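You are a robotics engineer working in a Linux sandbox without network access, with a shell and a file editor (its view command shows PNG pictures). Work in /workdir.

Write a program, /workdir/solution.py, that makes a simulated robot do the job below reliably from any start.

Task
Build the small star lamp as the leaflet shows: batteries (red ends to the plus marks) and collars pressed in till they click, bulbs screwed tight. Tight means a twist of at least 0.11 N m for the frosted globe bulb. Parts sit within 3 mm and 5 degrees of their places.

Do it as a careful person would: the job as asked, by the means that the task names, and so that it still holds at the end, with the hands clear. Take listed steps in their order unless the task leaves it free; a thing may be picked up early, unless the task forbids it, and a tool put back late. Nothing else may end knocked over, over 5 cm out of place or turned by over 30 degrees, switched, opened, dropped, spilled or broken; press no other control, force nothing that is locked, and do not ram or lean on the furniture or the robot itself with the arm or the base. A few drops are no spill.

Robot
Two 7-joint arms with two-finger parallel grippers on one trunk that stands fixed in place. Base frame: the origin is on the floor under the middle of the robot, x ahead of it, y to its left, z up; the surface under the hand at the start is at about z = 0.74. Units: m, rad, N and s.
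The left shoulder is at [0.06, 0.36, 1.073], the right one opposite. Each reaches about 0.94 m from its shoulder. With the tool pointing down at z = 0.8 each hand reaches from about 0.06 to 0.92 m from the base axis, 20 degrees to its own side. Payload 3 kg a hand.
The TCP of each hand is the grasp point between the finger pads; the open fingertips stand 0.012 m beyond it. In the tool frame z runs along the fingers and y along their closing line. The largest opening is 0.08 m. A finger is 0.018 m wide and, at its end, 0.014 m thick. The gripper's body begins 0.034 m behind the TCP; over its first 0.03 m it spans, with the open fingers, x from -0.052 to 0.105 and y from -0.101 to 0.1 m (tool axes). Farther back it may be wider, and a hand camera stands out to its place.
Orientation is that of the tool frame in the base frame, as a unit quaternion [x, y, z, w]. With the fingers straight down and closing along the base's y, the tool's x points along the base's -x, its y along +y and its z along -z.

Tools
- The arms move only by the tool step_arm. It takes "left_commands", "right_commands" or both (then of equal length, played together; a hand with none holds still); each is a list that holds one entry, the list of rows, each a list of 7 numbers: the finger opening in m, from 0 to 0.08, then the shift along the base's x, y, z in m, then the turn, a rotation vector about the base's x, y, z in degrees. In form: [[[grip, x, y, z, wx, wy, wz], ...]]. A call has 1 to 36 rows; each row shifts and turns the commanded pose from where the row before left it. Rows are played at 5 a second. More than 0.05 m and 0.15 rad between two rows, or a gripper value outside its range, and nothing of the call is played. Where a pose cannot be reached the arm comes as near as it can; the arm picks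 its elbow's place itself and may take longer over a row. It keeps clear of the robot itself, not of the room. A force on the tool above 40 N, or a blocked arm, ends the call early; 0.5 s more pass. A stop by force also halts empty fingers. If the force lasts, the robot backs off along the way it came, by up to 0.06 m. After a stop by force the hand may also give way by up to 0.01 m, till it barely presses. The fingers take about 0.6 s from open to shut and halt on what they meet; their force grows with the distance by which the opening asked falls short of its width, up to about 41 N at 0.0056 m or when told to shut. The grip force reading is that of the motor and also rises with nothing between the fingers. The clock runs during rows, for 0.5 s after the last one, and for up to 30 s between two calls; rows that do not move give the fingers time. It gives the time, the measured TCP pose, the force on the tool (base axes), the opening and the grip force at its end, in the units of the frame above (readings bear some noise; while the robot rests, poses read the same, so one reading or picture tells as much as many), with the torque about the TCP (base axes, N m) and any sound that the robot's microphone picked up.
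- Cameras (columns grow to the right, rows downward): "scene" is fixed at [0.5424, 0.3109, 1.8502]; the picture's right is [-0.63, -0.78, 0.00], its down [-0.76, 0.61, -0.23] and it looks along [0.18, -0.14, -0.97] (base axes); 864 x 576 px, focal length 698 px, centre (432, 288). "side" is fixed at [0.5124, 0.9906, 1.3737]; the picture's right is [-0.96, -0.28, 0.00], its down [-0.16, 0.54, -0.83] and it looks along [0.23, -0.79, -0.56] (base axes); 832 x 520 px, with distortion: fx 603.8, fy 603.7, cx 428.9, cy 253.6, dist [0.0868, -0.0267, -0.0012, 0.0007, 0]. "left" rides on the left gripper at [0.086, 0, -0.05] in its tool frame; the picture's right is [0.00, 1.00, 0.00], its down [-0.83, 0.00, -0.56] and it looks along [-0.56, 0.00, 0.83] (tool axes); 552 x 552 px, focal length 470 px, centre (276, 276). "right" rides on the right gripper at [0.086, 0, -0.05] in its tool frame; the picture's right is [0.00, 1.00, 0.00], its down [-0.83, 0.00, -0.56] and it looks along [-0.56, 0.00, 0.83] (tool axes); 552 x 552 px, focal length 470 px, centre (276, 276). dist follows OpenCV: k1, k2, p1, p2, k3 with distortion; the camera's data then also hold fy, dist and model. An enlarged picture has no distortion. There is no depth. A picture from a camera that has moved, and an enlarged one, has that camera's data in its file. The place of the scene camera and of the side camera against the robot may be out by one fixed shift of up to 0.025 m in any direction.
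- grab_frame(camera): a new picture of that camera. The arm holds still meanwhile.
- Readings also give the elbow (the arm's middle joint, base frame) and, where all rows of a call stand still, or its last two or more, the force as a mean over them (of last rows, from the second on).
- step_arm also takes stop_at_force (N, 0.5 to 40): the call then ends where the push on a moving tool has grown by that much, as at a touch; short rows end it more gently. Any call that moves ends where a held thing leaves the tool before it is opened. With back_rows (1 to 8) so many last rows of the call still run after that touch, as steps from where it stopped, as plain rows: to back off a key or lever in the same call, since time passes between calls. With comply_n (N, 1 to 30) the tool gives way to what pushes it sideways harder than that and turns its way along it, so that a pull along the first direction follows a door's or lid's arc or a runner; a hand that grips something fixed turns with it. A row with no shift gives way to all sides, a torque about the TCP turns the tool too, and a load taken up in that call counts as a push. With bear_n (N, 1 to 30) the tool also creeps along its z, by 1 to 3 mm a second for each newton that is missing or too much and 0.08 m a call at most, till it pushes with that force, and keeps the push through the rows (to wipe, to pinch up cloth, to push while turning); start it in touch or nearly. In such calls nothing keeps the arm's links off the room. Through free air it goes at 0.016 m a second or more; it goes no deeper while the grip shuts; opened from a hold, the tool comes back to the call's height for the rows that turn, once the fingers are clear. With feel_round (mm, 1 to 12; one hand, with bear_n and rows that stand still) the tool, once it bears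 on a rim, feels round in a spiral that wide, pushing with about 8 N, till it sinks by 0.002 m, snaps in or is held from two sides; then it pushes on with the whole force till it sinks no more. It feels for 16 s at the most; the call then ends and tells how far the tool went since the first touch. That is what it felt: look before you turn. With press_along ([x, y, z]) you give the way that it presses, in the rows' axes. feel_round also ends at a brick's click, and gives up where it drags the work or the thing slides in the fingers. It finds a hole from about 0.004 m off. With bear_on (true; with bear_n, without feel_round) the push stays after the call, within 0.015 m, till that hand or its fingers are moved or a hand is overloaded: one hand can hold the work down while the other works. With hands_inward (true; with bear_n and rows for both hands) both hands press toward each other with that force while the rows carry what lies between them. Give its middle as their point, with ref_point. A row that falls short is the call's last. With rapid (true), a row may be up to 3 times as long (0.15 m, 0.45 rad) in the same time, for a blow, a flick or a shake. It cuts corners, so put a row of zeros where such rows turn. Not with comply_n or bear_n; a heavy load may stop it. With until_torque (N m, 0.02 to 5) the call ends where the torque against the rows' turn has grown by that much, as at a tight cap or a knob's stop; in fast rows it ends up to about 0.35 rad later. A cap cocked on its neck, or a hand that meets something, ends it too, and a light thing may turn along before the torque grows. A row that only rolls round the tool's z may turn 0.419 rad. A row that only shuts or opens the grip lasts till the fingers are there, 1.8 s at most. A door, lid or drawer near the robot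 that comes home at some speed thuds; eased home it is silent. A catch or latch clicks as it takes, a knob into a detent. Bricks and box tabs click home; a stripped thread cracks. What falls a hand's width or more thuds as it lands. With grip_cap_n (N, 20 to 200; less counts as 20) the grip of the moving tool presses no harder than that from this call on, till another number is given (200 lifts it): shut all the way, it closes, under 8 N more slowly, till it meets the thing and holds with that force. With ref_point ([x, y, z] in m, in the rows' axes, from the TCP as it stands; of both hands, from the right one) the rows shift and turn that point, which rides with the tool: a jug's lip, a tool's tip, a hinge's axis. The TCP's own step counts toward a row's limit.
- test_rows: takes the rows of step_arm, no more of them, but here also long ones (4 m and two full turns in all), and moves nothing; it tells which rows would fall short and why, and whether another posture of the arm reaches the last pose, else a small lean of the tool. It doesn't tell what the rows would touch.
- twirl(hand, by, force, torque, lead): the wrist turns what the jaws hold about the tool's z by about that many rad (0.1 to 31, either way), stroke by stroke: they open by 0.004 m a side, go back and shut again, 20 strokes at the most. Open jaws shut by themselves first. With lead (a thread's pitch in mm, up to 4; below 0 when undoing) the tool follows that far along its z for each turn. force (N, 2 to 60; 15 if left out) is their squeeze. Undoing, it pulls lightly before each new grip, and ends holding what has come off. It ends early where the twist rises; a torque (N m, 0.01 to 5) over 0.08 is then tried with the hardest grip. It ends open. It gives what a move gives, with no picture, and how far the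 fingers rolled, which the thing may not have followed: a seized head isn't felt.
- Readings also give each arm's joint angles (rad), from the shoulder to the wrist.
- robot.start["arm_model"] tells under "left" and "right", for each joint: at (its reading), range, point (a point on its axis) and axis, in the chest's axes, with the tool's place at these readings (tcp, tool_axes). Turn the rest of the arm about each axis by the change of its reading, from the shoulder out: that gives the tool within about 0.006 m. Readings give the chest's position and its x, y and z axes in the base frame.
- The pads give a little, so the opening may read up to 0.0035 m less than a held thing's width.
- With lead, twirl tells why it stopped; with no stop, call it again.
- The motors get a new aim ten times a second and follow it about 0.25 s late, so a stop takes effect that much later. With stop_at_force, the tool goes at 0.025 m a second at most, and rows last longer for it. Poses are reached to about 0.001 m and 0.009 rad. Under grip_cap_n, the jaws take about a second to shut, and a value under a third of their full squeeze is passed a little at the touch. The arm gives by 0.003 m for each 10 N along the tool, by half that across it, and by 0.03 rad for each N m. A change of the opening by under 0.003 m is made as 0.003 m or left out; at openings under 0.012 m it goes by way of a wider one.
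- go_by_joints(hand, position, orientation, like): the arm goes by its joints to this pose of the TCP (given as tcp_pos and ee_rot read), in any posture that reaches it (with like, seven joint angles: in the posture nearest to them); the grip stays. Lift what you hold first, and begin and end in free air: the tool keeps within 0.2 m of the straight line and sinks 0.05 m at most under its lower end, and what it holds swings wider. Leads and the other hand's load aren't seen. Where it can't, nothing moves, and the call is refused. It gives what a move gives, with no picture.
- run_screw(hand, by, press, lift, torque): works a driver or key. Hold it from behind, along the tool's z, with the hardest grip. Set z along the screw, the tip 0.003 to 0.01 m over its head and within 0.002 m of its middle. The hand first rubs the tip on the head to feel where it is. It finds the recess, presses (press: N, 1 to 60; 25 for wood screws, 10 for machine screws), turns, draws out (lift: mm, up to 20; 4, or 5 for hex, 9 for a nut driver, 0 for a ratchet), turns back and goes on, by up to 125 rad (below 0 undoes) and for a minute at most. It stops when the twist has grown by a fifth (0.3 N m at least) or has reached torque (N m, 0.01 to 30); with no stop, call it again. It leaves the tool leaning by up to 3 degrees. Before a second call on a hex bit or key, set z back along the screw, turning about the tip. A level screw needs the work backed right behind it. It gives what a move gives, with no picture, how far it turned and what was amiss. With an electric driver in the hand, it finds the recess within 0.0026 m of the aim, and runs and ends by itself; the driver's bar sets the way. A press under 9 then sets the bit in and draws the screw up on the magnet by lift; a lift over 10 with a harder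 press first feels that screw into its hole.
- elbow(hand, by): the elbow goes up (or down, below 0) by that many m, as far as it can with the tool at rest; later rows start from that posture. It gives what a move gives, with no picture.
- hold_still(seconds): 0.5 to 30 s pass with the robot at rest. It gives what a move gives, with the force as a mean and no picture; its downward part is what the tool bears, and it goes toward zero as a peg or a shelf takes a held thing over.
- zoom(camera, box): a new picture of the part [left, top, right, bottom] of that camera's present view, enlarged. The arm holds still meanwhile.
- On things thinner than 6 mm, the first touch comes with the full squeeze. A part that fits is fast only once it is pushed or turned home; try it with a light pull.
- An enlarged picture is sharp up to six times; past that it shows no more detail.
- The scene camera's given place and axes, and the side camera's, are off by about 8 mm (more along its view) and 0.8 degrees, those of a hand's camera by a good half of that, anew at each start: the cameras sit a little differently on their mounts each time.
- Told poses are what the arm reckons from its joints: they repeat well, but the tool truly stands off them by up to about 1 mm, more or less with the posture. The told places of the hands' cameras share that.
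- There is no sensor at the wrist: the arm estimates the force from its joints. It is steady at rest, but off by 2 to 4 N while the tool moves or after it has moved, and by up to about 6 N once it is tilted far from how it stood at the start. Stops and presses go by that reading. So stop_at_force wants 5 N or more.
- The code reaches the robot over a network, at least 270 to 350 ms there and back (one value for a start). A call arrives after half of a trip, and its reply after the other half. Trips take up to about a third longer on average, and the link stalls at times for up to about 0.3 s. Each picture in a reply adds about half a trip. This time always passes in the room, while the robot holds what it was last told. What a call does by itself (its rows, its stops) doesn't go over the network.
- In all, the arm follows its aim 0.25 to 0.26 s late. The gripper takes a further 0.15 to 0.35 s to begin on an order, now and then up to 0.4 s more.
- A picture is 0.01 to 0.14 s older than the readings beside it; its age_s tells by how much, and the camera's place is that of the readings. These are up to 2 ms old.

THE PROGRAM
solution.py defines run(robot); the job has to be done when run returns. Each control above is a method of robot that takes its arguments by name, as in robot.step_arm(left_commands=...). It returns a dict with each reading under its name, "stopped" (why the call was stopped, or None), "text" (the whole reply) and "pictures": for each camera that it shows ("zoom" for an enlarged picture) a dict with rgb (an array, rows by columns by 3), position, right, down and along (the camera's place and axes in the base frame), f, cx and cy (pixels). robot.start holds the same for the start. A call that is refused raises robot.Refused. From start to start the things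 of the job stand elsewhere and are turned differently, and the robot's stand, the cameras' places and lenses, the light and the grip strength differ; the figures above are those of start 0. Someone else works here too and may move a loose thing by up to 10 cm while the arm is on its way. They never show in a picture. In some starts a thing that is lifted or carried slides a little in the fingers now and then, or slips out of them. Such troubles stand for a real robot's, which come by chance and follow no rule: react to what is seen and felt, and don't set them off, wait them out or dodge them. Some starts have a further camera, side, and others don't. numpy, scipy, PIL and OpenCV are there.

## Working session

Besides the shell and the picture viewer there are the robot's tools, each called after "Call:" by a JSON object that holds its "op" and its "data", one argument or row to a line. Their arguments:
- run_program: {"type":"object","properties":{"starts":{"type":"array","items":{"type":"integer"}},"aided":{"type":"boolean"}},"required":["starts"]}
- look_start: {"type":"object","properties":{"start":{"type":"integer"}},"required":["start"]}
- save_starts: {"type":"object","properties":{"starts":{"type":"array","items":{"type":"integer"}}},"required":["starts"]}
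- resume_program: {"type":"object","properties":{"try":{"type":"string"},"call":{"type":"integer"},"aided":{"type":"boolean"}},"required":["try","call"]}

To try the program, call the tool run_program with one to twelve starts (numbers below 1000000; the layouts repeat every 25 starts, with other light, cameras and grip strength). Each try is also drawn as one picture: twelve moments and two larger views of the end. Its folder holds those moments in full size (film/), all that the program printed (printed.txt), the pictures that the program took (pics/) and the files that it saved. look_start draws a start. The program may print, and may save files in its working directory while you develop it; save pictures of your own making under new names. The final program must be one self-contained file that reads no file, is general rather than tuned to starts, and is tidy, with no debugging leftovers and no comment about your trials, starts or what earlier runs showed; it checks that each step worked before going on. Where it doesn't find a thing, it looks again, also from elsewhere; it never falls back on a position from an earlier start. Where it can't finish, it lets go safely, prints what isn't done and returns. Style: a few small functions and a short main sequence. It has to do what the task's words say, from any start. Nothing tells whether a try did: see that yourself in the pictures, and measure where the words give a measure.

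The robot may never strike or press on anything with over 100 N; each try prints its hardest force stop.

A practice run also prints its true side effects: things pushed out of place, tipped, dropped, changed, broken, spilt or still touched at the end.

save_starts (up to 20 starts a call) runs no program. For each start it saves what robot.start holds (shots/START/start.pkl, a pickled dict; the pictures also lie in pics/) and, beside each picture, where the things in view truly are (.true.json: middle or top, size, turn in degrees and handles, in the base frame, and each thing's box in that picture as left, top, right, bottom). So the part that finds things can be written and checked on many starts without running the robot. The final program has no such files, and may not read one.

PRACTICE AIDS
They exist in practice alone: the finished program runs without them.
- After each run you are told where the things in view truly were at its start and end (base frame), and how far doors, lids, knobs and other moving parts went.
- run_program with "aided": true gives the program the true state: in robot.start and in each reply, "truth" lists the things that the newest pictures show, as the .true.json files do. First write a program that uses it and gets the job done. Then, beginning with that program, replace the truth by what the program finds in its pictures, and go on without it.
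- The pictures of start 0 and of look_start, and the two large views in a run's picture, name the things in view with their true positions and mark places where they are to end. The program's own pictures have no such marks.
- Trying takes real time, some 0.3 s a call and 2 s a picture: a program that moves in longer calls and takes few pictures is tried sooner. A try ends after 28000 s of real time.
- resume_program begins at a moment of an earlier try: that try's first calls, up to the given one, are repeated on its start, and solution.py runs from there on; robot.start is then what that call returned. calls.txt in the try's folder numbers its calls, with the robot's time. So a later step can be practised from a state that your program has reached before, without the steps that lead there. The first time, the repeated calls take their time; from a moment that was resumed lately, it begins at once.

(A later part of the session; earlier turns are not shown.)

```bash
cd /workdir; cat src/a_vision.py
```

```text
"""Builds the small star lamp: batteries, face, collars and bulbs, in the leaflet's order."""
from collections import namedtuple
from copy import copy

import cv2
import numpy as np
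from scipy.ndimage import map_coordinates
from scipy.optimize import least_squares
from scipy.spatial.transform import Rotation

MM = 0.001
DEG = np.pi / 180
TABLE = 0.74
UP = np.array([0.0, 0.0, 1.0])
FIFTHS = np.arange(5) * 72 * DEG


# ---------------------------------------------------------------- poses, as 4 x 4 matrices

def frame(position=(0, 0, 0), turn=(0, 0, 0)):
    pose = np.eye(4)
    pose[:3, :3] = Rotation.from_rotvec(turn).as_matrix()
    pose[:3, 3] = position
    return pose


def apply(pose, points):
    return np.asarray(points) @ pose[:3, :3].T + pose[:3, 3]


def shifted(pose, shift):
    return frame(shift) @ pose


def yaw_of(pose):
    return np.arctan2(pose[1, 0], pose[0, 0])


def turn_of(matrix):
    return Rotation.from_matrix(matrix[:3, :3]).as_rotvec()


def weighed(pose, length, angle):
    """How far the pose is from none, in these units."""
    return np.r_[pose[:3, 3] / length, turn_of(pose) / angle]


def level(angles):
    """Horizontal unit vectors at these angles."""
    return np.stack([np.cos(angles), np.sin(angles), np.zeros_like(angles)], -1)


def apart(a, b):
    """Horizontal distance between two points."""
    return np.hypot(a[0] - b[0], a[1] - b[1])


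def wrapped(angle, period=2 * np.pi):
    return (angle + period / 2) % period - period / 2


# ---------------------------------------------------------------- pictures

class View:
    """A hand camera's picture, white-balanced, with the camera's corrected pose."""

    def __init__(self, picture, mount, gains):
        axes = np.array([picture[key] for key in ("right", "down", "along")]).T
        self.told = frame(picture["position"], turn_of(axes))
        self.camera = self.told @ mount
        self.focal, self.centre = picture["f"], np.array([picture["cx"], picture["cy"]]) - 0.5
        r, g, b = cv2.split(cv2.GaussianBlur(np.float32(picture["rgb"] * gains), (0, 0), 0.8) + 4)
        self.red, self.yellow, self.light = np.log(r / g), np.log(g / b), g / 128
        self.brassy = (g - b) / np.maximum(g - 34, 25) + 0.6 * np.clip((g - 200) / 50, 0, 1)
        self.shades = (self.red, self.yellow, self.brassy, b / 128, (r - b) / 128)
        self.clear = np.ones(g.shape, bool)

    def project(self, points, camera=None):
        camera = self.camera if camera is None else camera
        seen = (points - camera[:3, 3]) @ camera[:3, :3]
        return seen[..., :2] / np.maximum(seen[..., 2:], MM) * self.focal + self.centre

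    def hide_below(self, points):
        """Rules out the picture's rows from these points down, where the fingers and their load are."""
        self.clear[max(0, int(np.min(self.project(points)[..., 1])) - 6):] = False

    def hide(self, kind, pose):
        """Rules out what the held part covers."""
        if kind is FACE:
            self.clear &= cv2.dilate(np.uint8(is_copper(self)), np.ones((7, 7))) == 0
        else:
            self.hide_below(apply(pose, [[-25 * MM, 0, -7 * MM] if kind is BATTERY else [-17 * MM, 0, -9 * MM],
                                         [0, 0, -40 * MM * (kind is BULB)]]))

    def whole(self):
        view = copy(self)
        view.clear = np.ones_like(self.clear)
        return view

    def without(self, centres, radius):
        """The view less what balls of that radius cover."""
        view, clear = copy(self), np.uint8(self.clear)
        for centre in centres:
            rim = self.project(centre + radius * BALL)
            cv2.fillConvexPoly(clear, cv2.convexHull(np.int32(np.clip(rim, -5000, 5000))), 0)
        view.clear = clear > 0
        return view

    def sample(self, image, pixels):
        return map_coordinates(np.float32(image), [pixels[..., 1], pixels[..., 0]], order=1)

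    def plan(self, mask, height):
        """The mask laid on the table's grid at that height: 1 in it, -1 off it, 0 where unseen."""
        pixels = np.float32(self.project(GRID + height * UP))
        return cv2.remap(np.float32((2.0 * mask - 1) * self.clear), pixels, None, cv2.INTER_LINEAR)


def white_balance(picture):
    """Channel gains that give the wooden table its usual colour."""
    view = View(picture, np.eye(4), np.ones(3))
    wood = (abs(view.red - 0.23) < 0.17) & (abs(view.yellow - 0.5) < 0.17)
    return np.exp([0.23 - np.median(view.red[wood]), 0, np.median(view.yellow[wood]) - 0.5])


BALL = np.vstack([np.cos(rise) * level(np.arange(0, 360, 20) * DEG) + np.sin(rise) * UP for rise in np.arange(-80, 90, 20) * DEG])
CELL = 2.5 * MM
GRID = np.stack(np.meshgrid(np.arange(0.45, 1.0, CELL), np.arange(-0.5, 0.75, CELL), [0.0], indexing="ij"), -1)[:, :, 0]


def is_brass(view):
    rims = cv2.morphologyEx(np.uint8(view.brassy > 0.68), cv2.MORPH_OPEN, np.ones((2, 2)))
    outlines = cv2.findContours(rims, cv2.RETR_EXTERNAL, cv2.CHAIN_APPROX_SIMPLE)[0]
    return cv2.drawContours(rims, [cv2.convexHull(outline) for outline in outlines], -1, 1, -1) > 0


def is_copper(view):
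    return view.red > 0.4


def is_lamp(view):
    return is_copper(view) | (view.yellow < 0.27)


def is_white(view):
    return (abs(view.yellow) < 0.25) & (view.light > 0.7)


def is_blue(view):
    return (view.yellow < -0.15) & (view.red < -0.1)


def is_red(view):
    return (view.red > 0.55) & (view.yellow < 0.3)


# ---------------------------------------------------------------- shapes
# A shape gives the edges seen from an eye, one row for each sample: point, outward direction,
# tangent, and the blend of View.shades that drops on crossing the edge outward.

REDDER, YELLOWER, BRASSIER, WHITER, COOLER = np.diag([1.0, 1.0, 1.0, 1.0, -1.0])

SOCKET_SPREAD, SOCKET_TOP = 74.2 * MM, 45 * MM
SOCKETS = SOCKET_SPREAD * level(FIFTHS)
SLOTS = np.array([[14.5, 0, 16], [-14.5, 0, 16]]) * MM
PLUS_MARKS = np.array([[14.5, -36.2, 6], [-14.5, -36.2, 6]]) * MM
PAN_STAR, PAN_WALL = (142 * MM, 70 * MM), 35 * MM
FACE_STAR, FACE_SEAT = (133 * MM, 65.7 * MM), 27 * MM
GLOBE, CELL_RADIUS = 17.5 * MM, 7.1 * MM


def edges(points, outward, tangents, blend):
    return np.hstack([points, outward, tangents, np.tile(blend, (len(points), 1))])


def moved(rows, pose):
    turn = pose[:3, :3].T
    return np.hstack([apply(pose, rows[:, :3]), rows[:, 3:6] @ turn, rows[:, 6:9] @ turn, rows[:, 9:]])


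def circle(radius, height, blend, count=36):
    outward = level(np.arange(count) * 2 * np.pi / count)
    return edges(radius * outward + height * UP, outward, np.cross(UP, outward), blend)


def star_corners(tip, notch):
    return level(np.arange(10) * 36 * DEG) * np.tile([tip, notch], 5)[:, None]


def star(size, blend, count=16):
    corners = star_corners(*size)
    sides = np.roll(corners, -1, 0) - corners
    points = (corners[:, None] + np.linspace(0.08, 0.92, count)[:, None] * sides[:, None]).reshape(-1, 3)
    tangents = np.repeat(sides / np.linalg.norm(sides[0]), count, 0)
    return edges(points, np.cross(tangents, UP), tangents, blend)


def facing(rows, eye):
    return ((eye - rows[:, :3]) * rows[:, 3:6]).sum(1) > 0


def prism(outline, bottom, top, eye):
    """The outline's silhouette when drawn up from bottom to top and seen from above."""
    rows = outline.copy()
    rows[:, 2] = np.where(facing(outline, eye), bottom, top)
    return rows


def flanks(radius, heights, eye, blend):
    """The two straight sides of an upright cylinder."""
    spread = np.arccos(min(1.0, radius / np.hypot(*eye[:2])))
    outward = np.repeat(level(np.arctan2(eye[1], eye[0]) + np.array([-spread, spread])), len(heights), 0)
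    return edges(radius * outward + np.tile(heights, 2)[:, None] * UP, outward, np.tile(UP, (len(outward), 1)), blend)


def socket_shape(eye):
    return np.vstack([circle(10.65 * MM, 44.7 * MM, WHITER), circle(7.27 * MM, 44.6 * MM, -WHITER)])


def lamp_shape(eye):
    return np.vstack([prism(star(PAN_STAR, COOLER), 0.6 * MM, PAN_WALL, eye)]
                     + [moved(socket_shape(eye - place), frame(place)) for place in SOCKETS])


def hole(radius, blend, count):
    rows = circle(radius, 0, blend, count)
    rows[:, 3:6] *= -1
    return rows


def face_shape(eye):
    holes = [moved(hole(11.7 * MM, REDDER, 24), frame(place)) for place in SOCKETS]
    return prism(np.vstack([star(FACE_STAR, REDDER, 32)] + holes), 0, 3 * MM, eye)


def collar_shape(eye):
    bottom, top = -7 * MM, 5.8 * MM
    bore = prism(hole(11 * MM, BRASSIER, 40), bottom, top, eye)
    other_end = bore[:, :2] + (eye[:2] - bore[:, :2]) * (bottom + top - 2 * bore[:, 2:3]) / (eye[2] - bore[:, 2:3])
    return np.vstack([prism(circle(15.4 * MM, 0, BRASSIER, 60), bottom, top, eye), bore[np.hypot(*other_end.T) < 10.5 * MM]])


def globe_shape(eye):
    distance = np.linalg.norm(eye)
    axis = np.cross(UP, eye)
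    toward = frame(turn=axis / np.linalg.norm(axis) * np.arccos(eye[2] / distance))
    ring = circle(GLOBE * np.sqrt(1 - (GLOBE / distance) ** 2), GLOBE ** 2 / distance, 0.5 * WHITER - YELLOWER, 72)
    return moved(ring, toward)


def battery_shape(eye):
    """The battery lies along x, its red end ahead."""
    laid = frame(turn=(0, -90 * DEG, 0))
    eye = apply(laid.T, eye)
    end, seam = circle(CELL_RADIUS, 25.05 * MM, COOLER), circle(CELL_RADIUS, -10.85 * MM, COOLER)
    end, seam = end[facing(end, eye) != (eye[2] > 25 * MM)], seam[facing(seam, eye)]
    seam[:, 3:6] = -UP
    return moved(np.vstack([end, seam, flanks(CELL_RADIUS, np.linspace(-8, 22, 16) * MM, eye, COOLER),
                            flanks(CELL_RADIUS, np.linspace(-22, -13, 5) * MM, eye, REDDER)]), laid)


def box(left, right, half):
    return np.array([[left, -half], [right, -half], [right, half], [left, half]]) * MM


class Kind:
    def __init__(self, name, shape, rest, heights, patches, yaws):
        self.name, self.shape, self.rest, self.heights, self.patches, self.yaws = name, shape, rest, heights, patches, yaws


LAMP = Kind("pan", lamp_shape, 0, (0, PAN_WALL), [(is_lamp, star_corners(*PAN_STAR))], np.arange(0, 72, 4) * DEG)
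FACE = Kind("face", face_shape, 0, (0, 3 * MM), [(is_copper, star_corners(*FACE_STAR))], np.arange(0, 72, 4) * DEG)
COLLAR = Kind("collar", collar_shape, 7 * MM, (-7 * MM, 7 * MM), [(is_brass, circle(15.5 * MM, 0, WHITER))], [0])
BULB = Kind("bulb", globe_shape, 43.8 * MM, (-4 * MM, 4 * MM), [(is_white, circle(GLOBE, 0, WHITER))], [0])
BATTERY = Kind("battery", battery_shape, 13 * MM, (-2 * MM, 2 * MM),
               [(is_blue, box(-25, 11, 7)), (is_red, box(11, 25, 7))], np.arange(0, 360, 12) * DEG)


# ---------------------------------------------------------------- finding and measuring things

def stencil(outline, yaw):
    """A filter that answers 1 to a patch of this outline: a band inside it less a band outside."""
    size = 2 * int(np.linalg.norm(outline[:, :2], axis=1).max() / CELL) + 13
    corners = outline[:, :2] @ frame(turn=yaw * UP)[:2, :2].T / CELL + size / 2
    fine = cv2.fillPoly(np.zeros((4 * size,) * 2, np.float32), [np.int32(4 * corners[:, ::-1])], 1)
    patch = cv2.resize(fine, (size, size), interpolation=cv2.INTER_AREA)
    bands = cv2.GaussianBlur(patch, (0, 0), 1.2) - cv2.GaussianBlur(patch, (0, 0), 2.5)
    return bands / (bands * (2 * patch - 1)).sum()


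def spot(view, kind, height, least=0.45):
    """Rough poses of the things of a kind that the view shows at that height, best first."""
    plans = [np.minimum(*[view.plan(mask(view), height + z) for z in kind.heights]) for mask, _ in kind.patches]
    scores = np.array([np.mean([cv2.filter2D(plan, -1, stencil(outline, yaw), borderType=cv2.BORDER_CONSTANT)
                                for plan, (_, outline) in zip(plans, kind.patches)], 0) for yaw in kind.yaws])
    best, poses = scores.max(0), []
    while best.max() > least and len(poses) < 12:
        cell = np.unravel_index(best.argmax(), best.shape)
        poses.append(frame(GRID[cell] + height * UP, kind.yaws[scores[:, cell[0], cell[1]].argmax()] * UP))
        best[np.linalg.norm(GRID - GRID[cell], axis=2) < 0.02] = 0
    return poses


def trace(view, shape, pose, reach):
    """Looks for each visible edge sample up to reach pixels to either side of where it is expected."""
    rows = shape(apply(np.linalg.inv(pose), view.camera[:3, 3]))
    pixels, outward, ahead = [view.project(apply(pose, rows[:, :3] + 1e-4 * way))
                              for way in (0, rows[:, 3:6], rows[:, 6:9])]
    normals = (ahead - pixels)[:, ::-1] * [1, -1]
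    normals *= (np.sign((normals * (outward - pixels)).sum(1)) / (np.linalg.norm(normals, axis=1) + 1e-9))[:, None]
    offsets = np.arange(-reach - 1, reach + 1.1, 0.5)
    line = pixels[:, None] + offsets[:, None] * normals[:, None]
    visible = view.sample(view.clear, line[:, [len(offsets) // 2 - 5, len(offsets) // 2 + 5]]).min(1) > 0.99
    rows, line, pixels, normals = rows[visible], line[visible], pixels[visible], normals[visible]
    profile = sum(view.sample(shade, line) * rows[:, [9 + k]] for k, shade in enumerate(view.shades))
    drop = (profile[:, :-2] - profile[:, 2:]) * (view.sample(view.clear, line) > 0.99)[:, 2:]
    peak = 1 + (drop * (1 - 0.5 * (offsets[1:-1] / reach) ** 2))[:, 1:-1].argmax(1)
    before, top, after = [drop[np.arange(len(drop)), peak + k] for k in (-1, 0, 1)]
    offset = offsets[peak + 1] + 0.25 * np.clip((before - after) / np.minimum(before - 2 * top + after, -1e-6), -2, 2)
    weights = np.clip((top - 0.015) / 0.03, 0, 1)
    return rows[:, :3], pixels + offset[:, None] * normals, normals * weights[:, None]


def misses(view, traced, pose, camera=None):
    points, found, normals = traced
    return ((view.project(apply(pose, points), camera) - found) * normals).sum(1)


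def refine(view, shape, pose, give, doubt=7 * MM):
    """Fits the pose to edges up to doubt away; give is the play in its six freedoms (mm, degrees).

    Returns the pose and the share of the visible edges that bear it out."""
    scale = np.array(give) * np.repeat([MM, DEG], 3)
    step = np.zeros(6)

    def stepped(step):
        return pose @ frame(*np.split(step * scale, 2))

    def costs(step, traced, tolerance):
        errors = misses(view, traced, stepped(step))
        return np.r_[np.sign(errors) * tolerance * np.sqrt(np.log1p((errors / tolerance) ** 2)), step]

    widest = max(6, doubt * view.focal / np.linalg.norm(pose[:3, 3] - view.camera[:3, 3]))
    for reach in np.geomspace(widest, 2, 5).round():
        traced = trace(view, shape, stepped(step), reach)
        if len(traced[0]) < 15:
            return pose, 0.0
        step = least_squares(costs, step, args=(traced, reach / 3), max_nfev=12).x
    sharp = np.linalg.norm(traced[2], axis=1) > 0.5
    return stepped(step), np.mean(sharp & (abs(misses(view, traced, stepped(step))) < 1.2))
```

```bash
cd /workdir; cat src/b_hand.py
```

```text
# ---------------------------------------------------------------- the hands

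class Setback(Exception):
    """A step did not work out and may be tried again."""


DOWN = frame(turn=(0, np.pi, 0))
CAMERA = frame((0.086, 0, -0.05), (0, -34.2 * DEG, 0)) @ frame(turn=90 * DEG * UP)
SIGHT = apply(CAMERA, [0, -0.12, 1]) - CAMERA[:3, 3]
ARM_LENGTH = 0.697


def stance(position, heading, lean):
    """A tool pose: pointing down, turned to the heading, then tipped by the rotation vector lean."""
    return frame(position, lean) @ frame(turn=heading * UP) @ DOWN


def backed(pose, distance):
    return pose @ frame(-distance * UP)


class Hand:
    """One arm. Its pose is where it was last measured, its aim where it has been told to be."""

    def __init__(self, robot, side):
        self.robot, self.side = robot, side
        self.sign = 1 if side == "left" else -1
        self.shoulder = np.array([0.06, 0.36 * self.sign, 1.073])
        self.heading = (-45 if side == "left" else 180) * DEG
        self.gains, self.mount = white_balance(robot.start["pictures"][side]), np.eye(4)
        self.grip, self.clicks, self.load, self.bias = 0.08, 0, None, np.zeros(3)
        self.read(robot.start)
        self.aim = self.pose

    def read(self, reply):
        turn = Rotation.from_quat(reply[self.side + "_ee_rot"]).as_rotvec()
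        self.pose = frame(reply[self.side + "_tcp_pos"] + self.bias, turn)
        self.opening = reply[self.side + "_opening"]
        self.torque = reply[self.side + "_torque"][2]
        self.clicks += "snap" in (reply.get("heard") or "")

    def look(self):
        """Takes a picture, and brings the hand's readings into line with its camera's place."""
        view = View(self.robot.grab_frame(camera=self.side)["pictures"][self.side], self.mount, self.gains)
        self.aim = view.told @ np.linalg.inv(CAMERA)
        self.bias = self.bias + (self.aim - self.pose)[:3, 3]
        self.pose = self.aim
        view.hide_below(apply(self.pose, [0.011, 0, 0.014]))
        return view

    def play(self, rows, **options):
        """Plays rows of shift and turn (rad) at the present grip; tells whether they were stopped."""
        for first in range(0, len(rows), 36):
            batch = [[self.grip, *map(float, row[:3]), *map(float, np.degrees(row[3:]))] for row in rows[first:first + 36]]
            reply = self.robot.step_arm(**{self.side + "_commands": [batch]}, **options)
            self.read(reply)
            if self.load and self.opening < HOLDS[self.load.kind].width - 4 * MM:
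                self.aim = self.pose
                raise Setback(f"the {self.load.kind.name} slipped out of the fingers")
            if reply["stopped"]:
                self.aim = self.pose
                return True
        for row in rows:
            self.aim = frame(self.aim[:3, 3] + row[:3], turn_of(frame(turn=row[3:]) @ self.aim))
        return False

    def jaws(self, opening):
        self.grip = opening
        self.play([np.zeros(6)])

    def bearing(self, point):
        return np.arctan2(point[1] - self.shoulder[1], point[0] - self.shoulder[0])

    def parts_of(self, pose):
        """Position, heading and lean of a pose, the heading taken within the wrist's range."""
        axis = np.cross(-UP, pose[:3, 2])
        lean = axis / np.sinc(np.arccos(np.clip(-pose[2, 2], -1, 1)) / np.pi)
        middle = self.bearing(pose[:3, 3]) - self.sign * 45 * DEG
        return np.r_[pose[:3, 3], middle + wrapped(yaw_of(frame(turn=-lean) @ pose @ DOWN) - middle), lean]

    def move(self, *targets, pace=0.04, **options):
        """Goes through the poses in straight lines, pace metres a row at most."""
        path = [self.aim]
        for target in targets:
            start, change = self.parts_of(path[-1]), self.parts_of(target) - self.parts_of(path[-1])
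            turning = np.linalg.norm(change[4:]) * 1.2 + abs(change[3])
            count = int(max(np.linalg.norm(change[:3]) / pace, turning / 0.14)) + 1
            path += [stance(at[:3], at[3], at[4:]) for at in start + np.outer(np.arange(1, count + 1) / count, change)]
        return self.play([np.r_[b[:3, 3] - a[:3, 3], turn_of(b[:3, :3] @ a[:3, :3].T)]
                          for a, b in zip(path, path[1:])], **options)

    def reach(self, *targets):
        """Moves through free air, and makes sure that the hand has arrived."""
        for _ in range(3):
            if self.move(*targets):
                raise Setback(f"the {self.side} hand was stopped on its way")
            targets = targets[-1:]
            if abs(weighed(np.linalg.inv(self.pose) @ targets[0], 3 * MM, DEG)).max() < 1:
                return
            self.aim = self.pose
        raise Setback(f"the {self.side} hand can't reach {targets[0][:3, 3].round(3)}")

    def route(self, target, height=TABLE + 0.115):
        """The way to the pose over a height that clears the work."""
        return [shifted(pose, (height - pose[2, 3]) * UP) for pose in (self.aim, target) if pose[2, 3] < height] + [target]

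    def travel(self, *goal):
        self.reach(*self.route(*goal))

    def feel(self, *targets, force=12):
        """Goes slowly through the poses till it meets that force; tells whether it did."""
        return self.move(*targets, pace=4 * MM, stop_at_force=force)

    def feel_round(self):
        """Bears on a rim with what it holds, and circles till that sinks in."""
        self.play([np.zeros(6)] * 3, bear_n=8, feel_round=4, press_along=[0, 0, -1])
        self.aim = self.pose

    def press(self, force, depth=0.035):
        """Presses down, drawing in a little, since the arm gives way outward under load."""
        way = -UP - 0.2 * level(self.bearing(self.aim[:3, 3]))
        return self.feel(shifted(self.aim, depth * way), force=force)

    def rise(self, height):
        self.move(shifted(self.pose, height * UP), pace=0.02)

    def can_reach(self, pose):
        arm = apply(pose, -0.207 * UP) - self.shoulder
        across = arm - (arm @ pose[:3, 2]) * pose[:3, 2]
        return np.linalg.norm(arm - 0.088 * across / np.linalg.norm(across)) < ARM_LENGTH

    def aimed(self, position, heading, pitch=0.0):
        """The pose at that heading from the arm's bearing; a pitch tips the fingers to the camera's side."""
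        return frame(position, (self.bearing(position) + heading) * UP) @ DOWN @ frame(turn=(0, pitch, 0))

    def leaning(self, position, heading, lean):
        """The pose at that heading from the arm's bearing, leaning away from the shoulder."""
        bearing = self.bearing(position)
        return stance(position, bearing + heading, -lean * level(bearing + 90 * DEG))

    def look_at(self, point, distance, heading=None, least_lean=0):
        """Aims the camera at the point from that far off and takes a picture."""
        heading = self.heading if heading is None else heading
        for lean in np.arange(20 if heading == 180 * DEG else least_lean, 41, 2) * DEG:
            pose = self.leaning(point, heading, lean) @ frame(-distance * SIGHT - CAMERA[:3, 3])
            if self.can_reach(pose):
                break
        if self.move(*self.route(pose)):
            raise Setback(f"the {self.side} hand was stopped on its way")
        return self.look()

    def park(self):
        place = np.array([0.52, 0.47 if self.side == "left" else -0.3, TABLE + 0.25])
        if np.linalg.norm(self.pose[:3, 3] - place) > 0.02:
            self.travel(self.leaning(place, self.parts_of(self.pose)[3] - self.bearing(self.pose[:3, 3]), 0))
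```

```bash
cd /workdir; cat src/c_job.py
```

```text
# ---------------------------------------------------------------- keeping track of the work

LOOKOUTS = [np.array([x, y, TABLE]) for x in (0.66, 0.82) for y in (-0.25, 0.0, 0.25, 0.5)]


class Job:
    def __init__(self, robot):
        self.left, self.right = Hand(robot, "left"), Hand(robot, "right")
        self.lamp = None
        self.spare, self.last_seen, self.bulbs, self.doubts = {}, {}, {}, []
        for hand in (self.right, self.left):
            view = View(robot.start["pictures"][hand.side], hand.mount, hand.gains)
            for kind in (LAMP, FACE, COLLAR, BULB, BATTERY):
                self.sight(view, kind)

    def take_turn(self, hand):
        """Clears the other hand out of this one's way."""
        (self.right if hand is self.left else self.left).park()
        return hand

    def sight(self, view, kind):
        """The poses of the loose things of a kind that the view shows."""
        found, large = [], kind in (LAMP, FACE)
        for guess in spot(view, kind, TABLE + kind.rest, 0.25 if large else 0.45)[:7]:
            shown = self.past_bulbs(view, guess) if kind is LAMP else view
            pose, merit = refine(shown, kind.shape, guess, (10, 10, 5 * large, 0, 0, 8 * (len(kind.yaws) > 1)))
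            if merit > (0.52 if kind is COLLAR else 0.62) and abs(pose[2, 3] - guess[2, 3]) < 0.02 and all(apart(pose[:3, 3], p[:3, 3]) > 0.02 for p in found):
                found.append(pose)
        if self.lamp is not None and kind is not LAMP:
            found = [pose for pose in found if apart(pose[:3, 3], self.lamp[:3, 3]) > 0.085]
        if found:
            self.last_seen[kind.name] = np.mean([pose[:3, 3] for pose in found], 0)
        return found

    def search(self, hand, kind):
        """Looks over the table, first where the kind was last seen, till it finds one or more."""
        first = self.last_seen.get(kind.name, np.array([0.74, hand.shoulder[1], TABLE]))
        for point in [first] + sorted(LOOKOUTS, key=lambda point: apart(point, first)):
            if apart(point, hand.shoulder) < 0.95:
                found = self.sight(hand.look_at(point, 0.36), kind)
                if found:
                    return found
        raise Setback(f"no {kind.name} is to be seen")

    def numbered(self, lamp):
        """The lamp's pose with its five like points numbered as before."""
        change = 0 if self.lamp is None else yaw_of(lamp) - yaw_of(self.lamp)
        return frame([*lamp[:2, 3], TABLE], (yaw_of(lamp) + wrapped(change, 72 * DEG) - change) * UP)

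    def past_bulbs(self, view, lamp):
        """The view less what the bulbs of a lamp at that pose cover."""
        centres = [SOCKETS[index] + height * UP for index in self.bulbs for height in (0.06, 0.076)]
        return view.without(apply(self.numbered(lamp), np.reshape(centres, (-1, 3))), GLOBE + 3 * MM)

    def update_lamp(self, pose):
        self.lamp = self.numbered(pose)
        self.last_seen[LAMP.name] = self.lamp[:3, 3]

    def track_lamp(self, view, doubt=5 * MM):
        """Measures the lamp anew; tells whether it is about where it was."""
        pose, merit = refine(self.past_bulbs(view, self.lamp), lamp_shape, self.lamp, (10, 10, 0.3, 0, 0, 5), doubt)
        found = merit > 0.5 and abs(pose[2, 3] - TABLE) < 5 * MM
        if found:
            self.update_lamp(pose)
        return found

    def find_lamp(self, hand):
        self.update_lamp(self.search(hand, LAMP)[0])

    def watch(self, hand):
        """Sets the hand aside where its camera overlooks the lamp."""
        return self.track_lamp(hand.look_at(self.lamp[:3, 3] + 0.03 * UP, 0.42, 0, 26))

    def socket(self, index, height=0.0):
        return apply(self.lamp, SOCKETS[index] + height * UP)


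def calibrate(job, hand):
    """Finds how the hand's camera sits on its mount, from views of the lamp from three sides."""
    job.take_turn(hand)
    views, sightings = [], []
    for heading, distance in ((60, 0.33), (-40, 0.26), (-140, 0.2)) if hand is job.left else ((180, 0.26), (90, 0.2), (0, 0.33)):
        known = job.last_seen.get(LAMP.name)
        view = hand.look_at(known + 0.03 * UP, distance, heading * DEG) if known is not None else None
        found = job.sight(view, LAMP) if view else []
        if not found:
            job.find_lamp(hand)
            raise Setback("the pan was not where it had been seen")
        job.update_lamp(found[0])
        views.append(view)
        sightings.append(np.linalg.inv(view.camera) @ refine(view, lamp_shape, job.lamp, (20, 20, 20, 3, 3, 5))[0])

    def unpack(x):
        return frame(x[:3], x[3:6]), job.lamp @ frame((*x[6:8], 0), x[8] * UP)

    def errors(x):
        mount, lamp = unpack(x)
        return np.concatenate([weighed(np.linalg.inv(lamp) @ view.told @ mount @ seen, 0.3 * MM, 0.12 * DEG)
                               for view, seen in zip(views, sightings)] + [weighed(mount, 4 * MM, 0.4 * DEG)])

    fit = least_squares(errors, np.zeros(9), x_scale=0.01)
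    if abs(fit.fun).max() > 5:
        raise Setback("the views of the pan disagree")
    hand.mount, lamp = unpack(fit.x)
    job.update_lamp(lamp)
    return views


def find_plus_side(job, hand, views):
    """Numbers the lamp's points so that its plus marks lie where PLUS_MARKS has them."""
    turns = [job.lamp @ frame(turn=angle * UP) for angle in FIFTHS]
    votes = [sum(view.sample(view.red > 0.4, view.project(apply(lamp, PLUS_MARKS), view.told @ hand.mount)).sum()
                 for view in views) for lamp in turns]
    if max(votes) < 1.5:
        raise Setback("the plus marks are not to be seen")
    job.lamp = turns[np.argmax(votes)]


# ---------------------------------------------------------------- taking a part and setting it on the lamp

# The grip's height over the part's origin; the jaws when coming, holding and letting go; and the part's height
# over its seat when lined up, when lowered, and at the most when it has found its way in.
Hold = namedtuple("Hold", "above opening width release hover lowered caught")
HOLDS = {BATTERY: Hold(*np.array([9.5, 30, 13, 16.5, 16, 5, 8.5]) * MM),
         FACE: Hold(*np.array([19.5, 45, 23.3, 40, 22, -3, 3.5]) * MM),
         COLLAR: Hold(*np.array([10.5, 43, 29.3, 40, 19, 4.5, 8]) * MM),
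         BULB: Hold(*np.array([0, 46, 32.8, 46, 12, -3, 3.5]) * MM)}
Load = namedtuple("Load", "kind held source")


def next_spare(job, hand, kind, order):
    if not job.spare.get(kind):
        job.spare[kind] = job.search(hand, kind)
    job.spare[kind].sort(key=lambda pose: order(pose[:3, 3]))
    return job.spare[kind].pop(0)


def look_closely(job, hand, kind, part, grip_on):
    """Goes to just short of the grip on the part, till two looks agree on where it lies."""
    hand.grip = HOLDS[kind].opening
    for _ in range(4):
        hand.travel(backed(grip_on(part), 0.07))
        view, expected = hand.look(), part[:3, 3]
        part = min(job.sight(view, kind), key=lambda pose: apart(pose[:3, 3], expected), default=None)
        if part is not None and apart(part[:3, 3], expected) < 4 * MM:
            return view, part
        job.spare[kind] = []
        if part is None:
            break
    raise Setback(f"the {kind.name} is no longer where it was")


def close_on(hand, kind, grip):
    hand.reach(backed(grip, 0.02))
    if hand.feel(grip, force=18):
        raise Setback(f"the fingers met something beside the {kind.name}")
    hand.jaws(0.0)
    if abs(hand.opening - HOLDS[kind].width) > 2.5 * MM:
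        raise Setback(f"the fingers missed the {kind.name}")


def grasp(hand, kind, part, grip):
    """Closes the fingers on the part, which centres it between them."""
    close_on(hand, kind, grip)
    hand.look()
    hand.load = Load(kind, np.linalg.inv(hand.pose) @ part, hand.pose)
    hand.load.held[1, 3] = 0


def let_go(hand):
    hand.jaws(HOLDS[hand.load.kind].release)
    hand.load = None


def check_hold(hand, view):
    """Follows the held part if the view shows that it has slid in the fingers."""
    kind, held, _ = hand.load
    expected = shifted(hand.pose @ held, MM * UP)
    pose, merit = refine(view.whole(), kind.shape, expected, (0, 2, 5, 0, 0, 2 * (kind is FACE)), 5 * MM)
    if merit > 0.42 and abs(pose - expected)[2, 3] > 2.2 * MM:
        hand.load = hand.load._replace(held=np.linalg.inv(hand.pose) @ shifted(pose, -MM * UP))


def over_seat(job, hand, seat, height):
    """The hand's pose that holds its load that far above the seat."""
    return shifted(job.lamp @ seat @ np.linalg.inv(hand.load.held), height * UP)


def line_up(job, hand, seat):
    """Brings the held part to just above its seat on the lamp, measuring both on the way."""
    kind = hand.load.kind
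    for _ in range(3):
        hand.travel(backed(over_seat(job, hand, seat, HOLDS[kind].hover), 0.04), TABLE + (0.145 if kind is BULB else 0.095))
        view = hand.look()
        check_hold(hand, view)
        view = job.right.look() if kind is FACE else view
        view.hide(kind, hand.pose @ hand.load.held)
        if job.track_lamp(view):
            hand.reach(over_seat(job, hand, seat, HOLDS[kind].hover))
            return check_hold(hand, hand.look())
        job.find_lamp(job.take_turn(job.right) if kind is FACE else hand)
        if kind is FACE:
            job.watch(job.right)
    raise Setback("the lamp can't be made out")


def set_down(job, hand, seat):
    """Lowers the held part into its seat, feeling for it if the part lands on an edge."""
    hold = HOLDS[hand.load.kind]

    def caught():
        return hand.pose[2, 3] < over_seat(job, hand, seat, hold.caught)[2, 3]

    for _ in range(2):
        line_up(job, hand, seat)
        hand.feel(over_seat(job, hand, seat, hold.hover), over_seat(job, hand, seat, hold.lowered))
        if not caught():
            hand.feel_round()
        if caught():
            return
        hand.rise(hold.hover)
    raise Setback(f"the {hand.load.kind.name} won't go into its place")


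def press_home(hand, clicks, forces):
    """Presses down with rising force till a click more than that count is heard."""
    for force in forces:
        if hand.clicks == clicks:
            hand.press(force)
    return hand.clicks > clicks


def fingertips_on(hand, point):
    """The hand's pose, turned as it is, with the lower edge of its fingertips on the point."""
    edge = np.array([7.5 * MM * np.clip(-hand.aim[2, 0] / 0.1, -1, 1), 0, 12 * MM])
    return shifted(hand.aim, point - apply(hand.aim, edge))


def clear_hand(hand):
    """Puts what the hand still holds back where it came from, and lifts the hand off the work."""
    if hand.load and hand.opening > 8 * MM:
        hand.travel(shifted(hand.load.source, 0.02 * UP), TABLE + 0.145)
        hand.feel(hand.load.source)
    hand.load = None
    if hand.grip == 0:
        hand.jaws(hand.opening + 8 * MM)
    if hand.pose[2, 3] < TABLE + 0.115:
        hand.rise(0.05)


def pitch_for(hand, stops, pitches):
    """The first pitch with which the hand reaches all of these (position, heading) stops."""
    for pitch in np.array(pitches) * DEG:
        if all(hand.can_reach(hand.aimed(position, heading, pitch)) for position, heading in stops):
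            return pitch
    return pitches[-1] * DEG


def grip_along(hand, kind, part, goal):
    """A grip with the camera behind the part's x axis, pitched so that the hand also reaches the goal."""
    stops = [(pose[:3, 3] + HOLDS[kind].above * UP, yaw_of(pose) - hand.bearing(pose[:3, 3])) for pose in (part, goal)]
    return hand.aimed(*stops[0], pitch_for(hand, stops, range(0, -31, -2)))


# ---------------------------------------------------------------- the leaflet's steps

def find_pan(job):
    find_plus_side(job, job.left, calibrate(job, job.left))


def fit_battery(job, index):
    hand = job.take_turn(job.left)
    seat = frame(SLOTS[index], -90 * DEG * UP)
    part = next_spare(job, hand, BATTERY, lambda point: -point[0])
    part = look_closely(job, hand, BATTERY, part, lambda part: grip_along(hand, BATTERY, part, job.lamp @ seat))[1]
    grasp(hand, BATTERY, part, grip_along(hand, BATTERY, part, job.lamp @ seat))
    clicks = hand.clicks
    set_down(job, hand, seat)
    if press_home(hand, clicks, (22,)):
        hand.press(12, 4 * MM)
    let_go(hand)
    if hand.clicks == clicks:
        hand.reach(fingertips_on(hand, (job.lamp @ seat)[:3, 3] + 18 * MM * UP))
        hand.jaws(0.0)
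    if not press_home(hand, clicks, (30, 40)):
        job.doubts.append("a battery was not heard to click")
    hand.rise(0.05)


def stand_by(job):
    job.watch(job.take_turn(job.right))


def lay_face(job):
    hand = job.left
    stand_by(job)

    def squared(pose):
        """Of the five like poses, the one that suits the wrist."""
        off = yaw_of(pose) - hand.bearing(pose[:3, 3]) + 20 * DEG
        return pose @ frame(turn=(wrapped(off, 72 * DEG) - off) * UP)

    seat = shifted(np.linalg.inv(job.lamp) @ squared(job.lamp), FACE_SEAT * UP)
    part = squared(next_spare(job, hand, FACE, lambda point: 0))
    hand.grip = HOLDS[FACE].opening
    found = job.sight(hand.look_at(part[:3, 3], 0.25, yaw_of(part) - hand.bearing(part[:3, 3])), FACE)
    if not found:
        raise Setback("the face is no longer where it was")
    part = squared(frame([*found[0][:2, 3], TABLE], yaw_of(found[0]) * UP))
    grip = grip_along(hand, FACE, part, job.lamp @ seat)
    hand.travel(backed(grip, 0.05))
    grasp(hand, FACE, part, grip)
    set_down(job, hand, seat)
    let_go(hand)
    hand.rise(0.05)


BETWEEN_ARMS = frame((0.66, 0.145, TABLE), 5 * DEG * UP)


def draw_near(job):
    """Slides the lamp by the face's knob to where both hands reach all of its sockets."""
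    if apart(job.lamp[:3, 3], BETWEEN_ARMS[:3, 3]) < 0.015:
        return
    hand = job.take_turn(job.left)
    hand.grip = HOLDS[FACE].opening
    if not job.track_lamp(hand.look_at(job.lamp[:3, 3] + 0.03 * UP, 0.22, 0)):
        job.find_lamp(hand)
    knob = frame(job.lamp[:3, 3] + FACE_SEAT * UP, hand.bearing(job.lamp[:3, 3]) * UP)
    grip = grip_along(hand, FACE, knob, knob)
    hand.travel(backed(grip, 0.04))
    close_on(hand, FACE, grip)
    held = np.linalg.inv(hand.aim) @ job.lamp
    turned = job.lamp @ frame(turn=wrapped(yaw_of(BETWEEN_ARMS) - yaw_of(job.lamp), 72 * DEG) * UP)
    way = (BETWEEN_ARMS - job.lamp)[:3, 3]
    hand.move(*[shifted(turned, way * axes) @ np.linalg.inv(held) for axes in ([1, 0, 0], [1, 1, 0])], pace=0.015)
    job.lamp = hand.pose @ held
    job.update_lamp(job.lamp)
    hand.jaws(HOLDS[FACE].release)
    hand.rise(0.05)


def roomy_heading(hand, view, centre, opening):
    """The heading at which the open fingers stand on bare table on both sides of the centre."""
    bare = (abs(view.yellow - 0.5) < 0.09) & (view.red < 0.35)
    pads = np.array([[x, side * (opening / 2 + y), 0] for x in np.linspace(-14, 14, 5) * MM
                     for y in np.linspace(2, 19, 5) * MM for side in (-1, 1)])

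    def crowding(heading):
        spots = apply(frame([*centre[:2], TABLE], (hand.bearing(centre) + heading) * UP), pads)
        pixels = [view.project(spots + height * UP) for height in (0, 12 * MM)]
        return np.minimum(*[view.sample(~bare & view.clear, at) for at in pixels]).mean() + 0.02 * abs(heading - hand.heading)

    return min(np.arange(90, 201, 10) * DEG, key=crowding)


def take_round(job, hand, kind, goal, pitches):
    """Picks up the collar or bulb that is farthest left; returns the goal, turned to suit the hand."""
    hold = HOLDS[kind]
    part = next_spare(job, hand, kind, lambda point: -point[1] if kind is COLLAR else apart(point, hand.shoulder))
    place = apply(job.lamp, goal)

    def grip_on(part, heading=hand.heading):
        stops = [(part[:3, 3] + hold.above * UP, heading), (place + hold.above * UP, hand.heading)]
        return hand.aimed(*stops[0], pitch_for(hand, stops, pitches))

    view, part = look_closely(job, hand, kind, part, grip_on)
    heading = roomy_heading(hand, view, part[:3, 3], hold.opening) if kind is COLLAR else hand.heading
    grasp(hand, kind, frame(part[:3, 3], (hand.bearing(part[:3, 3]) + heading) * UP), grip_on(part, heading))
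    return frame(goal, (hand.bearing(place) + hand.heading - yaw_of(job.lamp)) * UP)


def fit_collar(job, index):
    if not job.right.can_reach(job.right.aimed(job.socket(index, SOCKET_TOP), job.right.heading, 24 * DEG)):
        draw_near(job)
    hand = job.take_turn(job.right)
    seat = take_round(job, hand, COLLAR, SOCKETS[index] + 37 * MM * UP, range(16, 33))
    clicks = hand.clicks
    set_down(job, hand, seat)
    top = np.r_[(hand.aim @ hand.load.held)[:2, 3], TABLE + 52 * MM]
    let_go(hand)
    if hand.clicks == clicks:
        hand.reach(fingertips_on(hand, top))
        hand.jaws(0.024)
    if not press_home(hand, clicks, (30, 40, 40)):
        job.doubts.append("a collar was not heard to click")
    hand.rise(0.04)


LOOSE_BULB, TIGHT_BULB, THREAD = 77 * MM, 68.54 * MM, 2.82 * MM
WOUND_UP, STROKE = 105 * DEG, 295 * DEG


def bulb_height(job, view, index):
    """How high the middle of the bulb in that socket stands over the table; None where there is none."""
    for height in (LOOSE_BULB, TIGHT_BULB):
        pose, merit = refine(view, globe_shape, frame(job.socket(index, height)), (3, 3, 5, 0, 0, 0), 5 * MM)
        if merit > 0.55 and apart(pose[:3, 3], job.socket(index)) < 4 * MM:
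            return pose[2, 3] - TABLE
    return None


def stand_bulb(job, index):
    hand = job.take_turn(job.right)
    set_down(job, hand, take_round(job, hand, BULB, SOCKETS[index] + LOOSE_BULB * UP, range(10, 46)))
    let_go(hand)
    hand.reach(backed(hand.aim, 0.065))
    if bulb_height(job, hand.look(), index) is None:
        raise Setback("the bulb does not stand in its socket")
    job.bulbs[index] = "loose"


def twist(hand, angle, step, **options):
    """Turns the hand clockwise about its axis, following the thread; tells whether it was stopped."""
    count = int(np.ceil(angle / step))
    return hand.play([np.array([0, 0, -THREAD / (2 * np.pi), 0, 0, -1]) * angle / count] * count, **options)


def make_room(hand, angle):
    """Takes a fresh grip on the bulb unless the wrist can still turn by that angle."""
    turned = hand.bearing(hand.aim[:3, 3]) + WOUND_UP - hand.parts_of(hand.aim)[3]
    if turned + angle > STROKE + 5 * DEG:
        hand.jaws(HOLDS[BULB].opening)
        hand.play([np.r_[np.zeros(5), turned / 13]] * 13)
    if hand.grip:
        hand.jaws(0.0)


def watched_lamp(job):
    """The lamp's pose as the watching right hand sees it, and how well it is made out."""
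    view = job.past_bulbs(job.right.look(), job.lamp)
    return refine(view, lamp_shape, job.lamp, (15, 15, 0.3, 0, 0, 8), 14 * MM)


def lamp_dragged(job, before):
    """Tells whether the lamp has turned clockwise since that sighting, and keeps track of it."""
    pose, merit = watched_lamp(job)
    change = pose @ np.linalg.inv(before[0])
    if merit < 0.6 * before[1]:
        return True
    if yaw_of(change) < -DEG:
        job.update_lamp(change @ job.lamp)
    return yaw_of(change) < -DEG


def spin_down(job, hand, angle):
    """Spins the bulb down the free part of its thread, stroke by stroke."""
    before = watched_lamp(job)
    while angle > 10 * DEG:
        stroke = min(angle, STROKE)
        make_room(hand, stroke)
        heading = hand.parts_of(hand.aim)[3]
        if twist(hand, stroke, 23 * DEG, until_torque=0.3) and lamp_dragged(job, before):
            return
        angle -= max(heading - hand.parts_of(hand.aim)[3], 10 * DEG)


def snug_up(job, hand):
    """Twists on in small steps till the twist passes 0.5 N m or drags the lamp round, which takes over 0.3."""
    make_room(hand, 60 * DEG)
    before = watched_lamp(job)
    for _ in range(30):
        make_room(hand, 8 * DEG)
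        twist(hand, 8 * DEG, 4 * DEG)
        if lamp_dragged(job, before) or hand.torque > 0.5:
            return


def look_at_bulb(job, hand, index):
    """Measures the lamp from over the socket, and how high the bulb stands in it."""
    for _ in range(3):
        hand.travel(hand.aimed(job.socket(index, LOOSE_BULB + 0.06), WOUND_UP))
        view = hand.look()
        if job.track_lamp(view):
            return bulb_height(job, view, index)
        job.find_lamp(hand)
    raise Setback("the lamp can't be made out")


def tighten_bulb(job, index):
    hand = job.left
    hand.grip = HOLDS[BULB].opening
    height = look_at_bulb(job, hand, index)
    if height is None:
        raise Setback("the socket holds no bulb")
    yaw = yaw_of(job.lamp)
    hand.reach(hand.aimed(job.socket(index, min(height, LOOSE_BULB)), WOUND_UP))
    free = LOOSE_BULB - TIGHT_BULB if job.bulbs[index] == "loose" else height - TIGHT_BULB - 1.5 * MM
    job.bulbs[index] = "turned"
    spin_down(job, hand, free / THREAD * 2 * np.pi - 10 * DEG)
    snug_up(job, hand)
    strained = hand.torque > 0.5
    hand.jaws(HOLDS[BULB].opening)
    height = look_at_bulb(job, hand, index)
    if not (strained or wrapped(yaw - yaw_of(job.lamp)) > 0.7 * DEG) or height is None or height > TIGHT_BULB + 2 * MM:
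        raise Setback("the bulb is not tight yet")


def attempt(job, step, *arguments):
    for _ in range(5):
        try:
            return step(job, *arguments)
        except Setback as setback:
            print(f"{step.__name__}: {setback}")
            job.spare.clear()
            for hand in (job.left, job.right):
                clear_hand(hand)
    raise Setback(f"{step.__name__} failed")


def by_distance(job, hand):
    return sorted(range(5), key=lambda index: apart(job.socket(index), hand.shoulder))


def run(robot):
    job = Job(robot)
    try:
        attempt(job, find_pan)
        for index in range(2):
            attempt(job, fit_battery, index)
        attempt(job, calibrate, job.right)
        attempt(job, lay_face)
        for index in by_distance(job, job.right):
            attempt(job, fit_collar, index)
        attempt(job, draw_near)
        for index in by_distance(job, job.right)[::-1]:
            attempt(job, stand_bulb, index)
        attempt(job, stand_by)
        for index in range(5):
            attempt(job, tighten_bulb, index)
    except Setback as setback:
        print("Not finished:", setback)
    for doubt in job.doubts:
        print("Not certain:", doubt)
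    job.left.park()
    job.right.park()
```

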